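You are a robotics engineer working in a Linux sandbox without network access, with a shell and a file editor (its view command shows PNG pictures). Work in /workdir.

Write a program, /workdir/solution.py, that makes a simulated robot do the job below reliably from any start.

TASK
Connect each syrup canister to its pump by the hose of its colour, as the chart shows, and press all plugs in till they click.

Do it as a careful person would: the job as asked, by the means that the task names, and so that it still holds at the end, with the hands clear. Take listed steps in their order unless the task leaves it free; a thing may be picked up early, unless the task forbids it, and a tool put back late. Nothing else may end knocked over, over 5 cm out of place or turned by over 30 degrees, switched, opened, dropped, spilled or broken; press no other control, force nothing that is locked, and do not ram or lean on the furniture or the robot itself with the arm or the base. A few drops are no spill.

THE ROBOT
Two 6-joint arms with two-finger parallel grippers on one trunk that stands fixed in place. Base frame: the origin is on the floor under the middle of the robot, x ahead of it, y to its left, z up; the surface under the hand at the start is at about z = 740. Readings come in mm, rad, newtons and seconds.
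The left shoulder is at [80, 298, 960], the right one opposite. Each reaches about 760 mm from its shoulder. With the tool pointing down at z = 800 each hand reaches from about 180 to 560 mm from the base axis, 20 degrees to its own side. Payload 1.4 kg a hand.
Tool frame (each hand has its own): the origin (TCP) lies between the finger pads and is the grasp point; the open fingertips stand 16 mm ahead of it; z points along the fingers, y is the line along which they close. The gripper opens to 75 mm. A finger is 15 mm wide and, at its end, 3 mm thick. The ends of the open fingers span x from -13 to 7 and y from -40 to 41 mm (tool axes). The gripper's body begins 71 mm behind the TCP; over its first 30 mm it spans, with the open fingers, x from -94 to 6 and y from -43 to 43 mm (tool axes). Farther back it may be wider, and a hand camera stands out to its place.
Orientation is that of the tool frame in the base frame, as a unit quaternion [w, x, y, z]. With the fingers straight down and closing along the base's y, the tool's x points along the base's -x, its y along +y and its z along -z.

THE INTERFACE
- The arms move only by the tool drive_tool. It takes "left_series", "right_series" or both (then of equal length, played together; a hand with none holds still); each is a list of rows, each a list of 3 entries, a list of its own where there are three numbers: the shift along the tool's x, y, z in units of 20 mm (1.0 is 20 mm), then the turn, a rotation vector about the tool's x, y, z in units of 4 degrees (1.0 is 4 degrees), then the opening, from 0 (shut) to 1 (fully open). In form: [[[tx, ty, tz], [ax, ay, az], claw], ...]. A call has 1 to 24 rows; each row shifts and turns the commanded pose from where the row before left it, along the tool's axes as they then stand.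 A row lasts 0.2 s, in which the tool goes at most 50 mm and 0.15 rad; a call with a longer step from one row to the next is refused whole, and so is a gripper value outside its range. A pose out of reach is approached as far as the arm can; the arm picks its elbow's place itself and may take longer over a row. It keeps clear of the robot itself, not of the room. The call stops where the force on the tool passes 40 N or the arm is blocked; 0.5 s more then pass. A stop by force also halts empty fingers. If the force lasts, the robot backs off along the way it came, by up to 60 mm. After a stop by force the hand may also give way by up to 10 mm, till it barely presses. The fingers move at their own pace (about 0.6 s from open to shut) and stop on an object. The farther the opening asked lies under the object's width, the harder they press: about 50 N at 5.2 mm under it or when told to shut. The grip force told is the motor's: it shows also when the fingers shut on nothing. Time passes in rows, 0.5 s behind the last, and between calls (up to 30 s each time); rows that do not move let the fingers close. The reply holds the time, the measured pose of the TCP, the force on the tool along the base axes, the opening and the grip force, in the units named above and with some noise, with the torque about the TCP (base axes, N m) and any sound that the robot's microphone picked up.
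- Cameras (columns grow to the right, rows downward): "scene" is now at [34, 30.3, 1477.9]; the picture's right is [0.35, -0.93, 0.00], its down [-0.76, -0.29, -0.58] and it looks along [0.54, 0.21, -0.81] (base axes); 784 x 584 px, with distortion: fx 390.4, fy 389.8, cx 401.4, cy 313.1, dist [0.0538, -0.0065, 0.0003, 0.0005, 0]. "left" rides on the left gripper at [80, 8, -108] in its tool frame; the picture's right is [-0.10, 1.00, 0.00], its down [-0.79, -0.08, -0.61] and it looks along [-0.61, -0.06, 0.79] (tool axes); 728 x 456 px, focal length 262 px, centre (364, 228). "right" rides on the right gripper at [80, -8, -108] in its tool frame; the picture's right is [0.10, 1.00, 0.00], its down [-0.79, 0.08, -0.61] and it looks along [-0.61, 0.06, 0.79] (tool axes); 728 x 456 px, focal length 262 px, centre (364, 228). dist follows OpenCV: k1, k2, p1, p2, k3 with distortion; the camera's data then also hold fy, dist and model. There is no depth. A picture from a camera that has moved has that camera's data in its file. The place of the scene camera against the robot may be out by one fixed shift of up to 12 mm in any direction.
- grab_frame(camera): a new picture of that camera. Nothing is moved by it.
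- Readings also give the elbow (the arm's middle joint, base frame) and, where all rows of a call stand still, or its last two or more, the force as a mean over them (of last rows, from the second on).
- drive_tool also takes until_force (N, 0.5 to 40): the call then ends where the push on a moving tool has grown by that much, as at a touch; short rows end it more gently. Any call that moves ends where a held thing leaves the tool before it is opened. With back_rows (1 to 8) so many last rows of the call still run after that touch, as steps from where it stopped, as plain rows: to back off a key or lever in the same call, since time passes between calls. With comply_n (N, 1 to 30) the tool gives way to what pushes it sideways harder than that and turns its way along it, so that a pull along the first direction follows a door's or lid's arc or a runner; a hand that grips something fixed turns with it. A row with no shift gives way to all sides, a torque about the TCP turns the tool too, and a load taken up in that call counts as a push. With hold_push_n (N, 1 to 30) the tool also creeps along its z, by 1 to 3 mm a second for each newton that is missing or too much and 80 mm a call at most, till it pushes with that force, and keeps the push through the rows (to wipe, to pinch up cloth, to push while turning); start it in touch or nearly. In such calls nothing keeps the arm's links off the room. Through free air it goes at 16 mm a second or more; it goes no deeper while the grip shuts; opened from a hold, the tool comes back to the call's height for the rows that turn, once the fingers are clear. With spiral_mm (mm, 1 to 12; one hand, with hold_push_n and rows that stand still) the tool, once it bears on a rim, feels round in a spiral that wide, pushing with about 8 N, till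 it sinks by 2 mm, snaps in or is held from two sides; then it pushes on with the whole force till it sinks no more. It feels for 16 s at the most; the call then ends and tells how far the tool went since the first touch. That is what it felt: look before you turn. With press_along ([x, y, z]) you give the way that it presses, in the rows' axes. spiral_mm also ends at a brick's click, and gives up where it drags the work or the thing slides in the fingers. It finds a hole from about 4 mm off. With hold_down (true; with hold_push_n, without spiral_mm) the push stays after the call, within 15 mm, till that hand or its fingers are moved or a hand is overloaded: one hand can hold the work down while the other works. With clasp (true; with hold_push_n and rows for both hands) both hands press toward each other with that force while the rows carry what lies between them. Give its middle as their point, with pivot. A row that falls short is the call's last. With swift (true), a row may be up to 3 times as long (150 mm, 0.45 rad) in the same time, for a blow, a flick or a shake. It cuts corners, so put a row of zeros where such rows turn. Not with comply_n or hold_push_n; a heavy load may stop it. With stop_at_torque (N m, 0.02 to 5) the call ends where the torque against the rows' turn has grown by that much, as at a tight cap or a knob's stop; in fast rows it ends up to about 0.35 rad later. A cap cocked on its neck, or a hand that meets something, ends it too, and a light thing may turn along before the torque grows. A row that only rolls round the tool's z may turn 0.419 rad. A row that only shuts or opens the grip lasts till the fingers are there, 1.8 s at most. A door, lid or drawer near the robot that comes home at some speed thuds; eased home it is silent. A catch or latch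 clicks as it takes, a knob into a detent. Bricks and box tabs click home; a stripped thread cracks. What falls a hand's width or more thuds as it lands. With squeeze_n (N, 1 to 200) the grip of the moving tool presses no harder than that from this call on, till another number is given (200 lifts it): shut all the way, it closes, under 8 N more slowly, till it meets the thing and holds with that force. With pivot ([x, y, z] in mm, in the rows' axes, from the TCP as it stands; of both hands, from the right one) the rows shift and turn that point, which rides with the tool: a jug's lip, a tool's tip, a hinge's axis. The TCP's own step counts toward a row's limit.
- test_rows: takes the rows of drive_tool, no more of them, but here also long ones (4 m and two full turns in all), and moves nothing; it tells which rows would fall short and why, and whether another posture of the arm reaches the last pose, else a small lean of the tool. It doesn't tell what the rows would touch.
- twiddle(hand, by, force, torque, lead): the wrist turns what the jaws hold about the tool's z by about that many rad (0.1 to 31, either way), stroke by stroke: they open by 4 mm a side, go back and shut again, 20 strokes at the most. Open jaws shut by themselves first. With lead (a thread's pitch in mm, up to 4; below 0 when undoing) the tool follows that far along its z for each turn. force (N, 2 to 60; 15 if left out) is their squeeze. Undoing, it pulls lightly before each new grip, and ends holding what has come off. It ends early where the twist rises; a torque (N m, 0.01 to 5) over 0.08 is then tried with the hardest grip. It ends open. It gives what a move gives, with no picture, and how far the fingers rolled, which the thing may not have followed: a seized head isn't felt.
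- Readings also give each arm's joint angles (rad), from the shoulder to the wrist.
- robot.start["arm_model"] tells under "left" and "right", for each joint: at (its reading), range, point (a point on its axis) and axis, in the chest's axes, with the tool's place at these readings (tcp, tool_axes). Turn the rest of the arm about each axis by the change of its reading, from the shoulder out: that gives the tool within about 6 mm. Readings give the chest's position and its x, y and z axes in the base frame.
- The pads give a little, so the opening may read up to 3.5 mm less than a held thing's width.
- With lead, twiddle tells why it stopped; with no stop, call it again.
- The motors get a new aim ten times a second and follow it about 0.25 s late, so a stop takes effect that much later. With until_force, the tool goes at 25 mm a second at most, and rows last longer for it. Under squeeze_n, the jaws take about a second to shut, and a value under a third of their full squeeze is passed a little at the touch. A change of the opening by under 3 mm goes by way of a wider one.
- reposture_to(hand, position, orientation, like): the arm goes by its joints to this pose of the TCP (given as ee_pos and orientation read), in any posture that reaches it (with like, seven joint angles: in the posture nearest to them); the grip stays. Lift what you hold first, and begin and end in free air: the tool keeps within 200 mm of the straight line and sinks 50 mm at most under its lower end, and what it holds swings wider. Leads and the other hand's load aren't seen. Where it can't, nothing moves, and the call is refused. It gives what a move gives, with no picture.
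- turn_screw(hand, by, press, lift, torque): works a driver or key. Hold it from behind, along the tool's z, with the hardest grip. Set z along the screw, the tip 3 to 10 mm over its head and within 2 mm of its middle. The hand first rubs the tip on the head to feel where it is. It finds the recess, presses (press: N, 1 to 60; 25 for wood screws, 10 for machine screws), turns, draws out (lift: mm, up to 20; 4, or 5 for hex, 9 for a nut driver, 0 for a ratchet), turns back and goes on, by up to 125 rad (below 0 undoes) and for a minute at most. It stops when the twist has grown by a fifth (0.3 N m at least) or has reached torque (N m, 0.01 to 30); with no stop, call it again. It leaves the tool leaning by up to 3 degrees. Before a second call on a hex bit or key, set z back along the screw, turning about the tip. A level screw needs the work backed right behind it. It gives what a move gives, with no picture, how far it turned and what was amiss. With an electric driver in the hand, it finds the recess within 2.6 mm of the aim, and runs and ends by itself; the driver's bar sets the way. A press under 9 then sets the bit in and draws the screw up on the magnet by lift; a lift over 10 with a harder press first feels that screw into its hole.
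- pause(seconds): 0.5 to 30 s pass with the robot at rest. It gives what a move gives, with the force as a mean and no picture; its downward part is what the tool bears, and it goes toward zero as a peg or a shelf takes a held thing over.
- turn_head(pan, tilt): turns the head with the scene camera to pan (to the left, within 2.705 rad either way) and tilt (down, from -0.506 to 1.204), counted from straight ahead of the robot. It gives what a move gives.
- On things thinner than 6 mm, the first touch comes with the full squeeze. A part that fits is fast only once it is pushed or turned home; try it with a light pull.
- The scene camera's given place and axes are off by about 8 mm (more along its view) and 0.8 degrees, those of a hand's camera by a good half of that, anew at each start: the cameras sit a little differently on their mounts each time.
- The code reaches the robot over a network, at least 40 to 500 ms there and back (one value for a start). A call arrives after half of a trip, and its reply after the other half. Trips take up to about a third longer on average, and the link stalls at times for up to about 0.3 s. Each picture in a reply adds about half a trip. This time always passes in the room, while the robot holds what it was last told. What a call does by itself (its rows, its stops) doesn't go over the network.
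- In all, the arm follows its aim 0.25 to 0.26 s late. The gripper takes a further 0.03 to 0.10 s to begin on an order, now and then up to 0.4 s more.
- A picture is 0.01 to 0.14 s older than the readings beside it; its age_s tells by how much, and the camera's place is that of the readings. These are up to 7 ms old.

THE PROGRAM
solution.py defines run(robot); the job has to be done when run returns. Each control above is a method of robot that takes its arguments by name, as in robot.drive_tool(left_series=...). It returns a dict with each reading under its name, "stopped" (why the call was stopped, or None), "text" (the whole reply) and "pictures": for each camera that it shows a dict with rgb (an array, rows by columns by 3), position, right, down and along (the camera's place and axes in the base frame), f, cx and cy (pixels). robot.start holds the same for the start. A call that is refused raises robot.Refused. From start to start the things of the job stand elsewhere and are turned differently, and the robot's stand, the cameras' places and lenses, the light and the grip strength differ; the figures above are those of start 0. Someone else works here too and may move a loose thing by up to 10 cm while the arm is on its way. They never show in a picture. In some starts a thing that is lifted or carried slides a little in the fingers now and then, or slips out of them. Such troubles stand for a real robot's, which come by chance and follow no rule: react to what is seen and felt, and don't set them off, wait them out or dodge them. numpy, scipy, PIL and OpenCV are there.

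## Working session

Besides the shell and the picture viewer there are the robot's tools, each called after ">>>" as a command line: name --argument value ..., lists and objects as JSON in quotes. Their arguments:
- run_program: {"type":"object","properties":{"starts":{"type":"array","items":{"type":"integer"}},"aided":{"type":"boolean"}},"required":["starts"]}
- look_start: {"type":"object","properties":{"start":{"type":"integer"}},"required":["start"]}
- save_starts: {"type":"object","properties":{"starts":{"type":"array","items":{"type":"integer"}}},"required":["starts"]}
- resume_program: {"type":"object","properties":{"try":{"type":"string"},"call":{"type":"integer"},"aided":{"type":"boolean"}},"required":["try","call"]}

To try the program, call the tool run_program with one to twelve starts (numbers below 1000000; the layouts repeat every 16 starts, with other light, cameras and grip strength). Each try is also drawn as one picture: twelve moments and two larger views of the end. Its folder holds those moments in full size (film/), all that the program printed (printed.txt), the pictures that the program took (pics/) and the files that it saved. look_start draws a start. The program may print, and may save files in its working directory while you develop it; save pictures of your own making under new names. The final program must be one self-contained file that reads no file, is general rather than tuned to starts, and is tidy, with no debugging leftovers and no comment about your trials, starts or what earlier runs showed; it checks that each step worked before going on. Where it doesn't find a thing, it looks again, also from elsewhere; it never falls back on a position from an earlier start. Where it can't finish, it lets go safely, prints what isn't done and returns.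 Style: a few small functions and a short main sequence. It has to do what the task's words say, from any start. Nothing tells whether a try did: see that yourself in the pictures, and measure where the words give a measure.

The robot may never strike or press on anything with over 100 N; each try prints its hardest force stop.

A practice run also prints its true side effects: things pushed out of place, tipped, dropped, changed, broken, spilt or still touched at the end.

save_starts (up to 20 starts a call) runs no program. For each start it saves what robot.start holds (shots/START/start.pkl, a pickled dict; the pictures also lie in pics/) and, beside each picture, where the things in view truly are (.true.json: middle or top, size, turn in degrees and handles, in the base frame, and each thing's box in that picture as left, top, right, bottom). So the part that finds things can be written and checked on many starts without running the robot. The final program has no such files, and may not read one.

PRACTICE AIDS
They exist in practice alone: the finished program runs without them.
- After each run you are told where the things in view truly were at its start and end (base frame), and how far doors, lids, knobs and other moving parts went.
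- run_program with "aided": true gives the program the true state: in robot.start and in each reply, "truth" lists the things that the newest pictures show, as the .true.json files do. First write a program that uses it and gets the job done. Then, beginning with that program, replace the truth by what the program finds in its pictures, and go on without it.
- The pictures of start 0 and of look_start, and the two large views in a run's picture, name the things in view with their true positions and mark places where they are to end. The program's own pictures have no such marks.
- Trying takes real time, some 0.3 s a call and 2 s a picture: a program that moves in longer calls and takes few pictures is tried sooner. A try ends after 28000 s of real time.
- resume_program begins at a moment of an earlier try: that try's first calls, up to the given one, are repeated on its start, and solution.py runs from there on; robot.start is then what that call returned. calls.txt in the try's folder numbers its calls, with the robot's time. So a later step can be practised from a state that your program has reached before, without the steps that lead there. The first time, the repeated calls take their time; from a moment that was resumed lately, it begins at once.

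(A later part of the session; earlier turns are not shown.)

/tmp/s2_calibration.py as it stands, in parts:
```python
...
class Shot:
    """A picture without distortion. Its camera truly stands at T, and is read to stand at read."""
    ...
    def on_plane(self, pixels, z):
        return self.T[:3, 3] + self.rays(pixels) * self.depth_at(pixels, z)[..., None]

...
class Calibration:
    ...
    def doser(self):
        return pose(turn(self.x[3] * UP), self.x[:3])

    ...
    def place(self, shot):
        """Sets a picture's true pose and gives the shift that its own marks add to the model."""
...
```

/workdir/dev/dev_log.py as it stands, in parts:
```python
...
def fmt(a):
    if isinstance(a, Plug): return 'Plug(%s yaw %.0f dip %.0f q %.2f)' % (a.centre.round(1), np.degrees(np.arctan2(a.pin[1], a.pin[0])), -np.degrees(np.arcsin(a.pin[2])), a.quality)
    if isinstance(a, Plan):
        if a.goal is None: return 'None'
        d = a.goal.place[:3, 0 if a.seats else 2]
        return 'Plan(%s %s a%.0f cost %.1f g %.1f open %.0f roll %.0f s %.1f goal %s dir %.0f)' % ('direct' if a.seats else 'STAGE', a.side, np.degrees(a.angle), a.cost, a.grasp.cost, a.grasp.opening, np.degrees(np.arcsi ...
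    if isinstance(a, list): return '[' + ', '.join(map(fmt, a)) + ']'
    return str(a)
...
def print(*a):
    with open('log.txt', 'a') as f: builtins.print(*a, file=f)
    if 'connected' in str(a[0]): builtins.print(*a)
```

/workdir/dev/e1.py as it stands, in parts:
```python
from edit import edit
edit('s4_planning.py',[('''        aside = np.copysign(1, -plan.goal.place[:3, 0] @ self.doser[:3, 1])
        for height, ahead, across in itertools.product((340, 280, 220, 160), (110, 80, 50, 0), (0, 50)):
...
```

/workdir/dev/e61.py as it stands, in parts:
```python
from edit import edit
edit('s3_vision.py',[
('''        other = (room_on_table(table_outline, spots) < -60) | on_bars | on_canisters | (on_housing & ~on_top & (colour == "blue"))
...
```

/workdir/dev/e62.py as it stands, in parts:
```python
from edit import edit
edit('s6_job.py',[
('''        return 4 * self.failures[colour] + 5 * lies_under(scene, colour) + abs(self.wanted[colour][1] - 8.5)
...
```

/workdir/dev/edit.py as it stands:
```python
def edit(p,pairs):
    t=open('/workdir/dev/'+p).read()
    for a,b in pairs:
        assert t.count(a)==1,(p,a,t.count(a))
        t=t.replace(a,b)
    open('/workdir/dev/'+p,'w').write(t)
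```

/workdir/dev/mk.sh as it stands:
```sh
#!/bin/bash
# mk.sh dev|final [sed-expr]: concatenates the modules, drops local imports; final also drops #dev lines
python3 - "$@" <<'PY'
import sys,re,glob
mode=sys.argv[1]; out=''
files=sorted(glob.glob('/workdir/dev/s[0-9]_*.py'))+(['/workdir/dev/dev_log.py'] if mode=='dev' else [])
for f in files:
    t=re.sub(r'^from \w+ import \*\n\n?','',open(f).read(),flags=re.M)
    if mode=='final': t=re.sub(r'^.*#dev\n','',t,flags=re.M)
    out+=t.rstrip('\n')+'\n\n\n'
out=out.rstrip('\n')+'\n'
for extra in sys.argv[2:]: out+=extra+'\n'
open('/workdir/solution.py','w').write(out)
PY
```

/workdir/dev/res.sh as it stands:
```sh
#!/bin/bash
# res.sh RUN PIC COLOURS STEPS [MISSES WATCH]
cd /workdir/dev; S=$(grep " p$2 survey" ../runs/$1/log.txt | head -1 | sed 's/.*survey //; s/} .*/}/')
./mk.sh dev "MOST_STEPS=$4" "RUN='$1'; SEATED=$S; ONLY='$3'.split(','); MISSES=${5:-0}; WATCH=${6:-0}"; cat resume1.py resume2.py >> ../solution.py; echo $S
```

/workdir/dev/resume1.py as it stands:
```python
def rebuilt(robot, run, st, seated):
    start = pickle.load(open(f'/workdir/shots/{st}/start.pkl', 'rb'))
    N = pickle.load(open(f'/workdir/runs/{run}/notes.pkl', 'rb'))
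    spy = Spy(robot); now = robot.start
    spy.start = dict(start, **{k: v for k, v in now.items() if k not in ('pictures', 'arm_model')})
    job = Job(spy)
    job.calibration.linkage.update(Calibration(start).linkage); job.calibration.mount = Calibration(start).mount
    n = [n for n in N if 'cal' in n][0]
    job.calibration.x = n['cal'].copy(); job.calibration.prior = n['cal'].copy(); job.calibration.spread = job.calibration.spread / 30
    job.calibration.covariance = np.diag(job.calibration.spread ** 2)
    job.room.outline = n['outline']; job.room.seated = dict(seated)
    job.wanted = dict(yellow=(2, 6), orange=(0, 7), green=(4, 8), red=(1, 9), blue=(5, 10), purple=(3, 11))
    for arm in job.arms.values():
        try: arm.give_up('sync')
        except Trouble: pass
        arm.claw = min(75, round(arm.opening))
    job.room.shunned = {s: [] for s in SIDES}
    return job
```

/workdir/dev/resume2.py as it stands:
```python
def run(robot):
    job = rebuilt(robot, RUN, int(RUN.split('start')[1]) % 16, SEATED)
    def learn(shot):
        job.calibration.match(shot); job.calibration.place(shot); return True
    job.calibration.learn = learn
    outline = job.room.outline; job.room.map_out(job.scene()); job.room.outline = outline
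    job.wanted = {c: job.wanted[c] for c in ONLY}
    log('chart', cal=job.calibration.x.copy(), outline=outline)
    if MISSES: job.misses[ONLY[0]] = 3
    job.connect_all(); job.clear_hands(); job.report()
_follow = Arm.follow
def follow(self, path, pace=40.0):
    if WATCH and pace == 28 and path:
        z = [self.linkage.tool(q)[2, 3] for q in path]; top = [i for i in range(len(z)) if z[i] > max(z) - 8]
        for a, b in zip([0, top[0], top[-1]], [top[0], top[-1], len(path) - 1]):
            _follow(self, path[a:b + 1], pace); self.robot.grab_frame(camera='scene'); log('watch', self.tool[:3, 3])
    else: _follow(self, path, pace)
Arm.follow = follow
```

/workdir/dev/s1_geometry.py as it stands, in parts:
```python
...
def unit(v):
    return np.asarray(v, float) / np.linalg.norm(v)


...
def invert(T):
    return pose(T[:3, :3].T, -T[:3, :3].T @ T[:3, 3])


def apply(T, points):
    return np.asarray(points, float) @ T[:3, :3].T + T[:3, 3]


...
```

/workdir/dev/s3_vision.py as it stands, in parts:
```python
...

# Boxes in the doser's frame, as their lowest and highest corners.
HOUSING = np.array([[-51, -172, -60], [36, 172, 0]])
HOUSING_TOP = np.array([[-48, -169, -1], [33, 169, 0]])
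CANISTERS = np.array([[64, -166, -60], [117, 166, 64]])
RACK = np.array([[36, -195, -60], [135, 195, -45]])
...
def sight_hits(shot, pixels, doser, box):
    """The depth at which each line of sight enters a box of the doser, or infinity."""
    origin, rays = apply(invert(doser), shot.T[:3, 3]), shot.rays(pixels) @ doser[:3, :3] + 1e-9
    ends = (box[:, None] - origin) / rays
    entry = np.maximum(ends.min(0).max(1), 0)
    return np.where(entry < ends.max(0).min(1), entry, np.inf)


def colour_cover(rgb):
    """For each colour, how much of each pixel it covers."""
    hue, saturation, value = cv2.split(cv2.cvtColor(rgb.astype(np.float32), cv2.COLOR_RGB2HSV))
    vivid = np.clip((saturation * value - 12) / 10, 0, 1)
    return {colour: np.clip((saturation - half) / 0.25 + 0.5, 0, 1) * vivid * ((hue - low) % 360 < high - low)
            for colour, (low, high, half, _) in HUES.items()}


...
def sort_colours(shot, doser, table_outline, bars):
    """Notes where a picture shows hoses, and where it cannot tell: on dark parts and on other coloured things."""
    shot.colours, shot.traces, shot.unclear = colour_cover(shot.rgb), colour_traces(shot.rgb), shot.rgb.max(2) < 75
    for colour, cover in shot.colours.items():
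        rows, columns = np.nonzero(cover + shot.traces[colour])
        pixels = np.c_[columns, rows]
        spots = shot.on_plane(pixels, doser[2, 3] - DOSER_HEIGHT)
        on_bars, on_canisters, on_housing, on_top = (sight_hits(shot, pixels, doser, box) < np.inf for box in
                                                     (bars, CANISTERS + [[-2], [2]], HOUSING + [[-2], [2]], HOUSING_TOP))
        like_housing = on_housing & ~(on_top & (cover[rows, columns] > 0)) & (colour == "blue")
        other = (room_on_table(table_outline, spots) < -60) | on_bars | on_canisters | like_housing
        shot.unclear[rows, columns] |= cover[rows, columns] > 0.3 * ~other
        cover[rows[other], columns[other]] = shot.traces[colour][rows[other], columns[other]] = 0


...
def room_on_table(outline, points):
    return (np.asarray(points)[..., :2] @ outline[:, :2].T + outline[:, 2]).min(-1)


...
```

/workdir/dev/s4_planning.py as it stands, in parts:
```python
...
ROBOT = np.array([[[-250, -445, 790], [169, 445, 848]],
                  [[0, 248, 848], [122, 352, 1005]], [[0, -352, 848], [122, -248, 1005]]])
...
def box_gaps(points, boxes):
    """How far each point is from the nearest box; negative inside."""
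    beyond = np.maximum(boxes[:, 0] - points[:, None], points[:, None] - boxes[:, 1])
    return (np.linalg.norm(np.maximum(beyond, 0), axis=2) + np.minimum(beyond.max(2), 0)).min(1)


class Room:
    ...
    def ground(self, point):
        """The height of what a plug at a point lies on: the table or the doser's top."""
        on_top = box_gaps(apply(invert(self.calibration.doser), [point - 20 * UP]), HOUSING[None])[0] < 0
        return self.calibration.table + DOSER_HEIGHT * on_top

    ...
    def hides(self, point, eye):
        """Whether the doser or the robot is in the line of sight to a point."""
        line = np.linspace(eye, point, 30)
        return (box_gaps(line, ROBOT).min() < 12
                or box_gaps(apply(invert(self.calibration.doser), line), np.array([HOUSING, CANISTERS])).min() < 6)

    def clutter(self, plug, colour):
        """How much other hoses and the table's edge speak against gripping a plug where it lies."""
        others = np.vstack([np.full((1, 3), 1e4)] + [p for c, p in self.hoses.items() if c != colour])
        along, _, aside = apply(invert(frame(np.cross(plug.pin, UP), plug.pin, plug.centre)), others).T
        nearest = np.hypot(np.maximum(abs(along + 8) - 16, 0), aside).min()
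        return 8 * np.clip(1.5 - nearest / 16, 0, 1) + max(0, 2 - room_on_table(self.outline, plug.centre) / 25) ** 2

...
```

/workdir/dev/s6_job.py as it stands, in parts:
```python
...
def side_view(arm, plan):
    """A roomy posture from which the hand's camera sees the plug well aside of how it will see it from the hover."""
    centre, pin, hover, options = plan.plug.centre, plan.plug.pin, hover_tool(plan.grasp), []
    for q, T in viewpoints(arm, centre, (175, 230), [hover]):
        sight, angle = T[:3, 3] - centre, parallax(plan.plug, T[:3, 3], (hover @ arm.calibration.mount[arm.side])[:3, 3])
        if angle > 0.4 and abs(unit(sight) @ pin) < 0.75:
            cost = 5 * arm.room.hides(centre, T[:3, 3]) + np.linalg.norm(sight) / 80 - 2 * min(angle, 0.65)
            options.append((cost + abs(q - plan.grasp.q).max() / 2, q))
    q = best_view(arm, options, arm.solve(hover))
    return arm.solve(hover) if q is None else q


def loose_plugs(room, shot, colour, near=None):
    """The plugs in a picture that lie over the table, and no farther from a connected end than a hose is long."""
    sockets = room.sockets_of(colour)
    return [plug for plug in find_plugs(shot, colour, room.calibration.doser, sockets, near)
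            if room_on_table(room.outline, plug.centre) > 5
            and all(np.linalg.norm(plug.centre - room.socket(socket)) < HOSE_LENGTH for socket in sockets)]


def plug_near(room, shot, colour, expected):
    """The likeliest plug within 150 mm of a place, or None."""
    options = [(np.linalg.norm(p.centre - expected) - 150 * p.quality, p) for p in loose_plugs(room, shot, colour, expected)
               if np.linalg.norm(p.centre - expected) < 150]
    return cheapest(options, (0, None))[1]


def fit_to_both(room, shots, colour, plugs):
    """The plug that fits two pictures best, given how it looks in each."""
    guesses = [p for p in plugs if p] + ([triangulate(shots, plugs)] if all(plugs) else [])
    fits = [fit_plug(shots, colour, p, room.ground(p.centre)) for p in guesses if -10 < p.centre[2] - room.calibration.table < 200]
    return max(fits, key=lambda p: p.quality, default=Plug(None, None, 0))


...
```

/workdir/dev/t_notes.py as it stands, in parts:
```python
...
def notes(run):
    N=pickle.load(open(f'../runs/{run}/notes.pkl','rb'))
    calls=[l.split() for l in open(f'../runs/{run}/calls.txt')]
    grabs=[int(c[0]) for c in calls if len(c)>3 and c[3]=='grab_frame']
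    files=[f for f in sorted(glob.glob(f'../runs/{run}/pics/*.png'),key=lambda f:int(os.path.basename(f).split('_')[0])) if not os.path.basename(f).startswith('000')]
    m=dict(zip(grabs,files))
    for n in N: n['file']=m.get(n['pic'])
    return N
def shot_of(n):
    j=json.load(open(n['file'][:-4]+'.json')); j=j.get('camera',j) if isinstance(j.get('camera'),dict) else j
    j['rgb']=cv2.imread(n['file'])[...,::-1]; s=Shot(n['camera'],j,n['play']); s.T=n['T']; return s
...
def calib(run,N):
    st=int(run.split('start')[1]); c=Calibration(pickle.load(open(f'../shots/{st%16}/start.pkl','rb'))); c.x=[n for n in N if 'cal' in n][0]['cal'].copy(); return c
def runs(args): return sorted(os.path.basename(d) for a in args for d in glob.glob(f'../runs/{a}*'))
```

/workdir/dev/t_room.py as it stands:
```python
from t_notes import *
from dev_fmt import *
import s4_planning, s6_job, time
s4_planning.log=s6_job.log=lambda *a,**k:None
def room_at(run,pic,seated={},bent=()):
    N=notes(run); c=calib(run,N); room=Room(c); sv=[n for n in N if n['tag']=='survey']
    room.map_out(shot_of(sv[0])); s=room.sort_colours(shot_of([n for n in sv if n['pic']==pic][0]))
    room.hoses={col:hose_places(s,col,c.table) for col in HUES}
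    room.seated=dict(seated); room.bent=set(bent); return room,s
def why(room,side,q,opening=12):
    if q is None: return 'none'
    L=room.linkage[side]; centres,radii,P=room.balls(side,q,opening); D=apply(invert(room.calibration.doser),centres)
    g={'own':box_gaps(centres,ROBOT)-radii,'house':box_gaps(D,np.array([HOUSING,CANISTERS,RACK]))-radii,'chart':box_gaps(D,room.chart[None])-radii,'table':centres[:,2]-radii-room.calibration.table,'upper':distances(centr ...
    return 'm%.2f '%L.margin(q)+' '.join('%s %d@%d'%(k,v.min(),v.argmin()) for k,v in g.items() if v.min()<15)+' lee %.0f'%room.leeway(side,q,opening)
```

```bash
cd /workdir/dev; python3 - <<'E'
import cv2,numpy as np
d='/workdir/runs/032_start34/pics/'
ims=[]
for f in ('391_left','405_left','410_right'):
    ims.append(cv2.imread(d+f+'.png'))
import glob
fs=sorted(glob.glob(d+'*.png')); print([f.split('/')[-1] for f in fs])
E
```

```text
['385_scene.png', '388_scene.png', '389_scene.png', '391_left.png', '394_scene.png', '397_left.png', '401_right.png', '405_left.png', '410_right.png', '413_scene.png', '415_left.png', '420_right.png', '424_left.png', '430_right.png', '433_scene.png', '434_scene.png', '437_left.png', '440_scene.png', '442_left.png', '446_right.png', '450_left.png', '456_right.png', '459_scene.png', '460_scene.png', '463_left.png']
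```

```bash
cd /workdir/dev; python3 - <<'E'
import cv2,numpy as np
d='/workdir/runs/032_start34/pics/'
ims=[cv2.imread(d+f+'.png') for f in ('391_left','405_left','410_right','437_left')]
cv2.imwrite('/tmp/m.png',np.vstack([np.hstack(ims[:2]),np.hstack(ims[2:])]))
E
```

```text
(no output)
```

View /tmp/m.png

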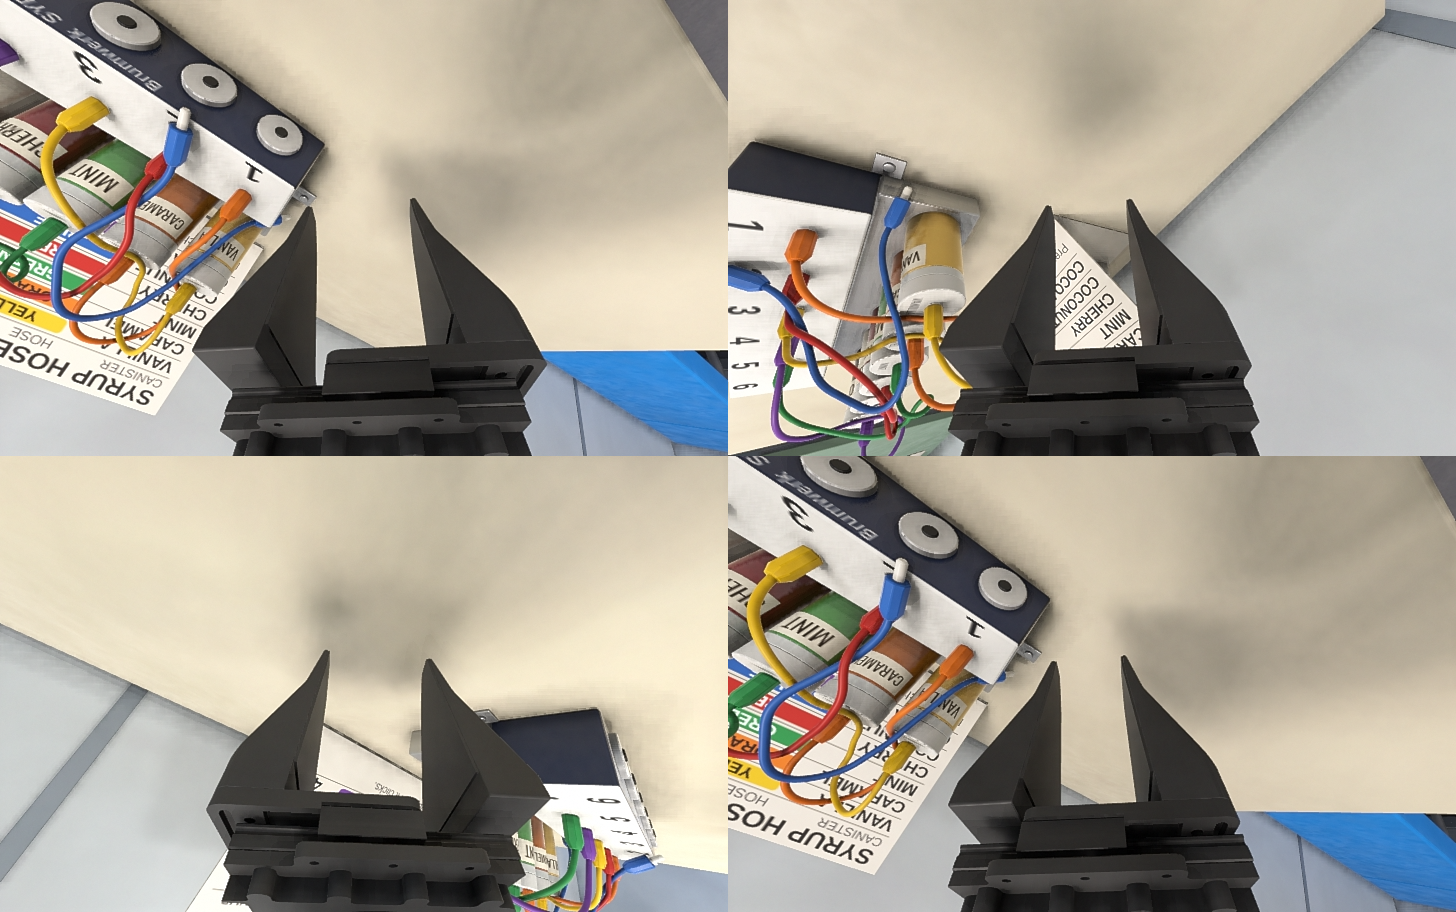

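```bash
cd /workdir/dev; cat > t_chroma.py <<'E'
from t_room import *
for run in runs(['016','019','024','025','029','031']):
    N=notes(run); sv=[n for n in N if n['tag']=='survey']; c=calib(run,N)
    out=[]
    for cam in ('scene','left','right'):
        ns=[n for n in N if n.get('T') is not None and n.get('camera',None)==cam] if False else None
        vals=[];pl=[]
        for n in [n for n in N if n['tag'] in (('survey',) if cam=='scene' else ('side view','top view'))][:14 if cam!='scene' else 1]:
            try: s=shot_of(n)
            except Exception as e: continue
            if s.camera!=cam: continue
            cov=colour_cover(s.rgb)['blue']; r,k=np.nonzero(cov>0.4)
            if len(r)==0: continue
            px=np.c_[k,r]; ch=np.ptp(s.rgb[r,k].astype(int),axis=1)
            h=sight_hits(s,px,c.doser,HOUSING+[[3,3,3],[-3,-3,-3]])<np.inf; top=sight_hits(s,px,c.doser,HOUSING_TOP+[[-9,-9,0],[9,9,20]])<np.inf
            vals+=list(ch[h&~top])
            far=(sight_hits(s,px,c.doser,HOUSING+[[-20],[20]])==np.inf)&(cov[r,k]>0.99)&(np.linalg.norm(s.on_plane(px,c.table)-c.doser[:3,3],axis=1)<400)&(sight_hits(s,px,c.doser,np.array([[130,-300,-60],[400,300,300]]))==np.inf)
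            pl+=list(ch[far])
        out.append('%s housing %s plug %s'%(cam[0],np.percentile(vals,[50,99]).round() if vals else '-',np.percentile(pl,[25,75]).round() if pl else '-'))
    print(run,' | '.join(out))
E
time python3 t_chroma.py
```

```text
016_start11 s housing - plug [ 60. 116.] | l housing [21. 42.] plug [ 85. 135.] | r housing [20. 22.] plug [72. 95.]
016_start13 s housing - plug [57. 85.] | l housing - plug [56. 83.] | r housing [21. 31.] plug [59. 93.]
016_start14 s housing - plug [42. 83.] | l housing - plug [59. 84.] | r housing [19. 71.] plug [ 56. 133.]
016_start4 s housing - plug [46. 84.] | l housing [18. 18.] plug [57. 87.] | r housing [19. 25.] plug [45. 63.]
016_start6 s housing - plug [37. 65.] | l housing [80. 99.] plug [49. 76.] | r housing [58. 92.] plug [46. 72.]
016_start9 s housing - plug [ 56. 101.] | l housing - plug [61. 99.] | r housing [25. 87.] plug [55. 99.]
019_start0 s housing - plug [58. 99.] | l housing [19. 26.] plug [ 66. 102.] | r housing - plug [108. 149.]
019_start1 s housing - plug [62. 92.] | l housing [ 58. 106.] plug [58. 85.] | r housing - plug -
019_start13 s housing - plug [57. 86.] | l housing - plug [56. 83.] | r housing [18. 24.] plug [52. 81.]
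019_start15 s housing - plug [ 57. 102.] | l housing [22. 32.] plug [54. 81.] | r housing [28. 37.] plug [ 63. 125.]
019_start2 s housing - plug [44. 85.] | l housing - plug [56. 78.] | r housing [54. 68.] plug [ 48. 115.]
019_start6 s housing - plug [37. 65.] | l housing [17. 18.] plug [48. 75.] | r housing [49. 66.] plug [43. 70.]
024_start18 s housing - plug [62. 91.] | l housing [17. 19.] plug [ 68. 101.] | r housing [54. 75.] plug [ 54. 123.]
024_start19 s housing - plug [60. 94.] | l housing [18. 21.] plug [ 70. 106.] | r housing - plug [102. 128.]
024_start21 s housing - plug [38. 69.] | l housing [18. 21.] plug [49. 72.] | r housing - plug [36. 60.]
024_start23 s housing - plug [37. 78.] | l housing [20. 98.] plug [55. 85.] | r housing - plug -
024_start24 s housing - plug [56. 81.] | l housing - plug [46. 67.] | r housing [49. 94.] plug [50. 70.]
024_start26 s housing - plug [42. 93.] | l housing [18. 67.] plug [63. 98.] | r housing - plug -
025_start21 s housing - plug [39. 69.] | l housing [18. 21.] plug - | r housing - plug [37. 50.]
025_start25 s housing - plug [43. 80.] | l housing - plug [40. 68.] | r housing - plug -
025_start37 s housing - plug [45. 73.] | l housing - plug - | r housing [34. 41.] plug [40. 72.]
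029_start41 s housing - plug [55. 95.] | l housing [33. 42.] plug [ 66. 107.] | r housing [17. 17.] plug [48. 81.]
029_start53 s housing - plug [47. 85.] | l housing [113. 138.] plug [60. 92.] | r housing [19. 23.] plug -
029_start57 s housing - plug [50. 72.] | l housing [24. 37.] plug [52. 79.] | r housing [19. 83.] plug [51. 89.]
029_start69 s housing - plug [47. 71.] | l housing [60. 94.] plug [42. 69.] | r housing [73. 82.] plug [31. 44.]
031_start34 s housing - plug [ 66. 110.] | l housing [18. 35.] plug [54. 83.] | r housing [19. 22.] plug [ 91. 180.]
031_start73 s housing - plug [48. 95.] | l housing [18. 19.] plug [52. 86.] | r housing [62. 91.] plug [52. 91.]
031_start85 s housing - plug [47. 87.] | l housing [18. 20.] plug [63. 77.] | r housing - plug [46. 66.]
031_start89 s housing - plug [52. 80.] | l housing [21. 24.] plug [48. 88.] | r housing [ 64. 106.] plug [50. 98.]
real	0m28.854s
user	0m28.356s
sys	0m0.627s
```

```bash
cd /workdir/dev; cat > e63.py <<'E'
from edit import edit
edit('s3_vision.py',[
('''        on_bars, on_canisters, on_housing, on_top = (sight_hits(shot, pixels, doser, box) < np.inf for box in
                                                     (bars, CANISTERS + [[-2], [2]], HOUSING + [[-2], [2]], HOUSING_TOP))
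        like_housing = on_housing & ~(on_top & (cover[rows, columns] > 0)) & (colour == "blue")
        other = (room_on_table(table_outline, spots) < -60) | on_bars | on_canisters | like_housing
''','''        to_bars, to_canisters, to_housing, to_near_housing = (sight_hits(shot, pixels, doser, box) for box in
                                                              (bars, CANISTERS + [[-2], [2]], HOUSING - 2, HOUSING + [[-8], [8]]))
        other = (room_on_table(table_outline, spots) < -60) | (np.minimum(to_bars, to_canisters) < to_housing)
        if colour == "blue":
            other |= (to_near_housing < np.inf) & (np.ptp(shot.rgb[rows, columns], axis=1) < HOUSING_CHROMA)
'''),
('''HOUSING_TOP = np.array([[-48, -169, -1], [33, 169, 0]])
''',''),
('''
# Boxes in the doser's frame, as their lowest''','''HOUSING_CHROMA = 42  # the doser's housing is blue too, but duller than this

# Boxes in the doser's frame, as their lowest'''),
])
edit('s4_planning.py',[
('''        """Whether the doser or the robot is in the line of sight to a point."""
        line = np.linspace(eye, point, 30)
        return (box_gaps(line, ROBOT).min() < 12
                or box_gaps(apply(invert(self.calibration.doser), line), np.array([HOUSING, CANISTERS])).min() < 6)
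''','''        """Whether the doser or the robot is in the line of sight to a point."""
        line = np.linspace(eye, point, 30)
        return (box_gaps(line, ROBOT).min() < 12
                or box_gaps(apply(invert(self.calibration.doser), line[:-1]), np.array([HOUSING, CANISTERS])).min() < 6)

    def confuses(self, point, eye):
        """Whether the canisters, with their colours, show behind a point."""
        line = point + np.outer(np.arange(0, 200, 10), unit(point - eye))
        line = apply(invert(self.calibration.doser), line[line[:, 2] > self.ground(point) - 20])
        return box_gaps(line, CANISTERS[None]).min(initial=np.inf) < 15
'''),
])
edit('s6_job.py',[
('''            cost = 5 * arm.room.hides(centre, T[:3, 3]) + np.linalg.norm(sight) / 80 - 2 * min(angle, 0.65)
''','''            cost = 5 * arm.room.hides(centre, T[:3, 3]) + 3 * arm.room.confuses(centre, T[:3, 3])
            cost += np.linalg.norm(sight) / 80 - 2 * min(angle, 0.65)
'''),
])
E
python3 e63.py; cat > t_b34d.py <<'E'
from t_room import *
run='031_start34'
seated={2:'yellow',6:'yellow',0:'orange',7:'orange',4:'green',8:'green',3:'purple',11:'purple',1:'red',9:'red'}
room,s=room_at(run,336,seated); c=room.calibration
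def load(f):
    f='../runs/032_start34/pics/'+f; j=json.load(open(f+'.json')); j=j.get('camera',j) if isinstance(j.get('camera'),dict) else j
    j['rgb']=cv2.imread(f+'.png')[...,::-1]; sh=Shot(f.split('_')[-1],j); c.place(sh); return room.sort_colours(sh)
first=loose_plugs(room,s,'blue')[0]; print(fmt(first))
for f in '389_scene 391_left 397_left 401_right 405_left 410_right 430_right 437_left 456_right 463_left'.split():
    sh=load(f); ps=loose_plugs(room,sh,'blue'); print(f,[fmt(p) for p in ps], room.confuses(first.centre,sh.T[:3,3]), room.hides(first.centre,sh.T[:3,3]))
    if ps and 'left' in f: print('   both',fmt(fit_to_both(room,[s,sh],'blue',[first,plug_near(room,sh,'blue',first.centre)])))
E
python3 t_b34d.py
```

```text
Plug([352.6 222.3 807. ] yaw -167 dip 2 q 0.87)
389_scene ['Plug([352.5 222.3 807. ] yaw -167 dip 2 q 0.87)'] False False
391_left ['Plug([347.3 220.7 811.1] yaw -176 dip 24 q 0.96)'] False False
   both Plug([346.8 220.9 811.5] yaw -173 dip 25 q 0.93)
397_left ['Plug([349.8 220.  807.9] yaw 172 dip 9 q 0.91)'] False False
   both Plug([347.7 222.8 811.4] yaw -173 dip 25 q 0.90)
401_right [] False False
405_left ['Plug([357.5 209.5 806.8] yaw -41 dip 0 q 0.87)', 'Plug([435.9 277.6 754.5] yaw 80 dip 36 q 0.87)', 'Plug([ 455.7 -219.9  752.8] yaw -25 dip -28 q 0.60)'] False False
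   both Plug([349.3 224.  812. ] yaw -174 dip 27 q 0.89)
410_right ['Plug([347.  240.3 806.9] yaw 104 dip -0 q 0.56)'] False False
430_right [] False False
437_left ['Plug([338.1 226.2 818.4] yaw -54 dip 54 q 0.89)'] False False
   both Plug([346.8 221.6 811.9] yaw -174 dip 27 q 0.92)
456_right [] False False
463_left ['Plug([347.1 220.9 810.9] yaw -175 dip 23 q 0.97)'] False False
   both Plug([346.9 221.  811.6] yaw -174 dip 26 q 0.93)
```

```bash
cd /workdir/dev; ./res.sh 031_start34 336 blue 8
```

```text
{0: 'orange', 7: 'orange', 4: 'green', 8: 'green', 3: 'purple', 11: 'purple', 2: 'yellow', 6: 'yellow', 1: 'red', 9: 'red'}
```

>>> resume_program --try "031_start34" --call 336

```text
start 34: the program ran to its end; ended at 1101 s after 148 calls; force stops 0; side effects: none; picture: runs/033_start34/film.png
truly, at the start (base frame, mm): yellow hose middle [465.0, 328.0, 743.0]; yellow hose plug middle [318.0, 324.0, 746.0], turned -104.0 degrees; orange hose middle [407.0, -321.0, 743.0]; orange hose plug middle [259.0, -332.0, 746.0], turned -70.0 degrees; orange hose plug middle [527.0, -235.0, 746.0], turned -70.0 degrees; green hose middle [454.0, -183.0, 743.0]; green hose plug middle [325.0, -110.0, 746.0], turned -105.0 degrees; green hose plug middle [602.0, -181.0, 746.0], turned -104.0 degrees; red hose middle [380.0, 489.0, 744.0]; red hose plug middle [237.0, 440.0, 746.0], turned -88.0 degrees; red hose plug middle [531.0, 474.0, 748.0], turned -72.0 degrees; blue hose middle [443.0, 447.0, 745.0]; blue hose plug middle [312.0, 389.0, 747.0], turned -78.0 degrees; blue hose plug middle [579.0, 407.0, 746.0], turned -94.0 degrees; purple hose middle [530.0, -187.0, 749.0]; purple hose plug middle [381.0, -151.0, 752.0], turned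 -89.0 degrees
truly, at the end (base frame, mm): yellow hose middle [481.0, 216.0, 870.0]; yellow hose plug middle [405.0, 148.0, 808.0], turned -59.0 degrees; yellow hose plug middle [495.0, 260.0, 873.0], turned -171.0 degrees; orange hose middle [493.0, 230.0, 856.0]; orange hose plug middle [405.0, 260.0, 808.0], turned -44.0 degrees; orange hose plug middle [495.0, 204.0, 873.0], turned 19.0 degrees; green hose middle [480.0, 76.0, 888.0]; green hose plug middle [405.0, 36.0, 808.0], turned -68.0 degrees; green hose plug middle [495.0, 148.0, 873.0], turned 23.0 degrees; red hose middle [453.0, 155.0, 909.0]; red hose plug middle [405.0, 203.0, 808.0], turned -67.0 degrees; red hose plug middle [495.0, 92.0, 873.0], turned 127.0 degrees; blue hose middle [441.0, 27.0, 871.0]; blue hose plug middle [405.0, -20.0, 808.0], turned -166.0 degrees; blue hose plug middle [495.0, 36.0, 873.0], turned 175.0 degrees; purple hose middle [462.0, 16.0, 877.0]
all six hoses are connected, and all plugs have clicked
```

```bash
cd /workdir/dev; grep -v "press\|probe" ../runs/033_start34/log.txt | cut -c1-200 | head -70
```

```text
  758 c3 p3 chart
  758 c4 p4 survey {0: 'orange', 7: 'orange', 4: 'green', 8: 'green', 3: 'purple', 11: 'purple', 2: 'yellow', 6: 'yellow', 1: 'red', 9: 'red'} set()
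  758 c4 p4 candidate blue Plug([352.5 222.3 807. ] yaw -167 dip 2 q 0.87) Plan(STAGE left a105 cost 7.2 g 1.6 open 22 roll -0 s 0.0 goal [279. -52.] dir 114) 0.0 3.0
  758 c4 p4 CHOSEN blue 5 Plan(STAGE left a105 cost 7.2 g 1.6 open 22 roll -0 s 0.0 goal [279. -52.] dir 114)
  769 c6 p6 side view Plug([348.1 221.1 810.6] yaw -176 dip 22 q 0.96) Plug([347.3 221.4 811.4] yaw -173 dip 25 q 0.92)
  769 c6 p6 revised Plan(direct left a60 cost 0.9 g 0.4 open 44 roll 0 s 0.0 goal [388. -10.] dir 2)
  775 c8 p8 top view Plug([348.3 221.1 811.2] yaw -173 dip 24 q 0.91)
  775 c8 p8 revised Plan(direct left a60 cost 1.0 g 0.5 open 44 roll -0 s 0.0 goal [388. -10.] dir 2)
  775 c8 p8 landing 1 [-161.   36.  225.] 16.6
  787 c17 p8 down [1.46 1.06 1.14]
  789 c18 p8 shut 3.6 [-10.04  -3.06  -3.18]
the left hand has missed the plug
  798 c23 p23 survey {0: 'orange', 7: 'orange', 4: 'green', 8: 'green', 3: 'purple', 11: 'purple', 2: 'yellow', 6: 'yellow', 1: 'red', 9: 'red'} set()
  798 c23 p23 candidate blue Plug([325.4 216.3 800. ] yaw -160 dip 1 q 0.87) Plan(STAGE left a120 cost 6.1 g 0.0 open 22 roll 0 s 0.0 goal [279. -52.] dir 114) 3.0 3.0
  798 c23 p23 CHOSEN blue 5 Plan(STAGE left a120 cost 6.1 g 0.0 open 22 roll 0 s 0.0 goal [279. -52.] dir 114)
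  811 c26 p26 side view Plug([326.2 212.4 799.9] yaw -150 dip 23 q 0.88) Plug([322.8 216.1 804.6] yaw -163 dip 9 q 0.88)
  811 c26 p26 revised Plan(direct left a60 cost 3.5 g 3.0 open 30 roll 25 s 0.0 goal [388. -10.] dir 2)
  819 c29 p29 top view Plug([322.5 215.6 804.3] yaw -162 dip 10 q 0.89)
  819 c29 p29 revised Plan(direct left a60 cost 3.4 g 2.9 open 30 roll 25 s 0.0 goal [388. -10.] dir 2)
  819 c29 p29 landing 1 [-161.   36.  225.] 17.5
  829 c36 p29 down [-0.9  -0.09  0.48]
  830 c37 p29 shut 11.7 [ 0.3  -0.22  0.1 ]
  832 c38 p29 landing 1 [-161.   36.  225.] 17.3
  841 c41 p41 hover [5] [ 0.2  -0.29  0.73] -0.5
          !! drive_tool None ['heard: snap']
  855 c51 p41 SEATED blue 5
  866 c56 p56 survey {0: 'orange', 7: 'orange', 4: 'green', 8: 'green', 3: 'purple', 11: 'purple', 2: 'yellow', 6: 'yellow', 1: 'red', 9: 'red', 5: 'blue'} set()
  866 c56 p56 candidate blue Plug([620.7 153.7 746.9] yaw 23 dip -0 q 0.85) None 8.0 0
  911 c70 p68 candidate blue Plug([ 366.4 -274.8  752.6] yaw -43 dip -27 q 0.52) Plan(STAGE right a-75 cost 7.2 g 0.0 open 22 roll 0 s 0.2 goal [ 352. -247.] dir -98) 0.0 0
  911 c70 p68 candidate blue Plug([ 385.1 -349.6  746.8] yaw -151 dip 0 q 0.47) Plan(direct right a60 cost 2.8 g 0.2 open 22 roll -0 s 2.0 goal [477.  49.] dir 22) 0.0 0
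  911 c70 p68 CHOSEN blue 10 Plan(direct right a60 cost 2.8 g 0.2 open 22 roll -0 s 2.0 goal [477.  49.] dir 22)
  918 c73 p73 side view None Plug([ 385.7 -346.   753.5] yaw 161 dip -33 q 0.07)
no blue plug lies where one was expected
  925 c76 p76 survey {0: 'orange', 7: 'orange', 4: 'green', 8: 'green', 3: 'purple', 11: 'purple', 2: 'yellow', 6: 'yellow', 1: 'red', 9: 'red', 5: 'blue'} set()
  925 c76 p76 candidate blue Plug([620.7 153.8 746.9] yaw 23 dip -0 q 0.85) None 8.0 0
  988 c96 p93 UNPLUG blue 5 34 Plan(direct right a55 cost 5.4 g 0.1 open 26 roll 0 s 0.5 goal [388. -10.] dir 62) -18.0
 1004 c102 p93 gripped 12.9
 1005 c103 p93 pull 0 2.0236892184683484 12.9 [5.9, 3.8, -10.4]
          !! drive_tool None ['heard: pop']
 1006 c104 p93 pull 6 50.10619418767999 12.9 [2.0, 3.8, -1.1]
 1018 c107 p93 landing 0 [-116.  -14.  273.] 5.5
 1022 c109 p109 hover [] [-0.  0. -0.] 0.0
          !! drive_tool None ['heard: snap']
 1032 c115 p109 SEATED blue 5
 1042 c119 p119 survey {0: 'orange', 7: 'orange', 4: 'green', 8: 'green', 3: 'purple', 11: 'purple', 2: 'yellow', 6: 'yellow', 1: 'red', 9: 'red', 5: 'blue'} set()
 1042 c119 p119 candidate blue Plug([276.3 163.1 746.8] yaw 88 dip 0 q 0.90) Plan(direct left a60 cost 2.6 g 0.1 open 22 roll -0 s 2.0 goal [477.  49.] dir 22) 0.0 0
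 1042 c119 p119 CHOSEN blue 10 Plan(direct left a60 cost 2.6 g 0.1 open 22 roll -0 s 2.0 goal [477.  49.] dir 22)
 1050 c122 p122 side view Plug([277.5 162.7 746.9] yaw 90 dip 1 q 0.88) Plug([277.5 162.8 747. ] yaw 89 dip 2 q 0.88)
 1050 c122 p122 revised Plan(direct left a60 cost 2.6 g 0.0 open 22 roll 0 s 2.0 goal [477.  49.] dir 22)
 1058 c125 p125 top view Plug([276.6 162.9 747.6] yaw 87 dip 5 q 0.88)
 1058 c125 p125 revised Plan(direct left a60 cost 2.5 g 0.0 open 22 roll 0 s 2.0 goal [477.  49.] dir 22)
 1058 c125 p125 landing -1 [-183.   79.  104.] 11.1
 1068 c132 p125 down [0.86 0.09 0.38]
 1069 c133 p125 shut 11.7 [0.77 0.21 0.12]
 1071 c134 p125 landing -1 [-162.   49.  104.] 10.8
 1078 c137 p137 hover [] [-0.  0. -0.] 4.25
          !! drive_tool None ['heard: snap']
 1090 c144 p137 SEATED blue 10
 1100 c148 p148 survey {0: 'orange', 7: 'orange', 4: 'green', 8: 'green', 3: 'purple', 11: 'purple', 2: 'yellow', 6: 'yellow', 1: 'red', 9: 'red', 5: 'blue', 10: 'blue'} set()
all six hoses are connected, and all plugs have clicked
```

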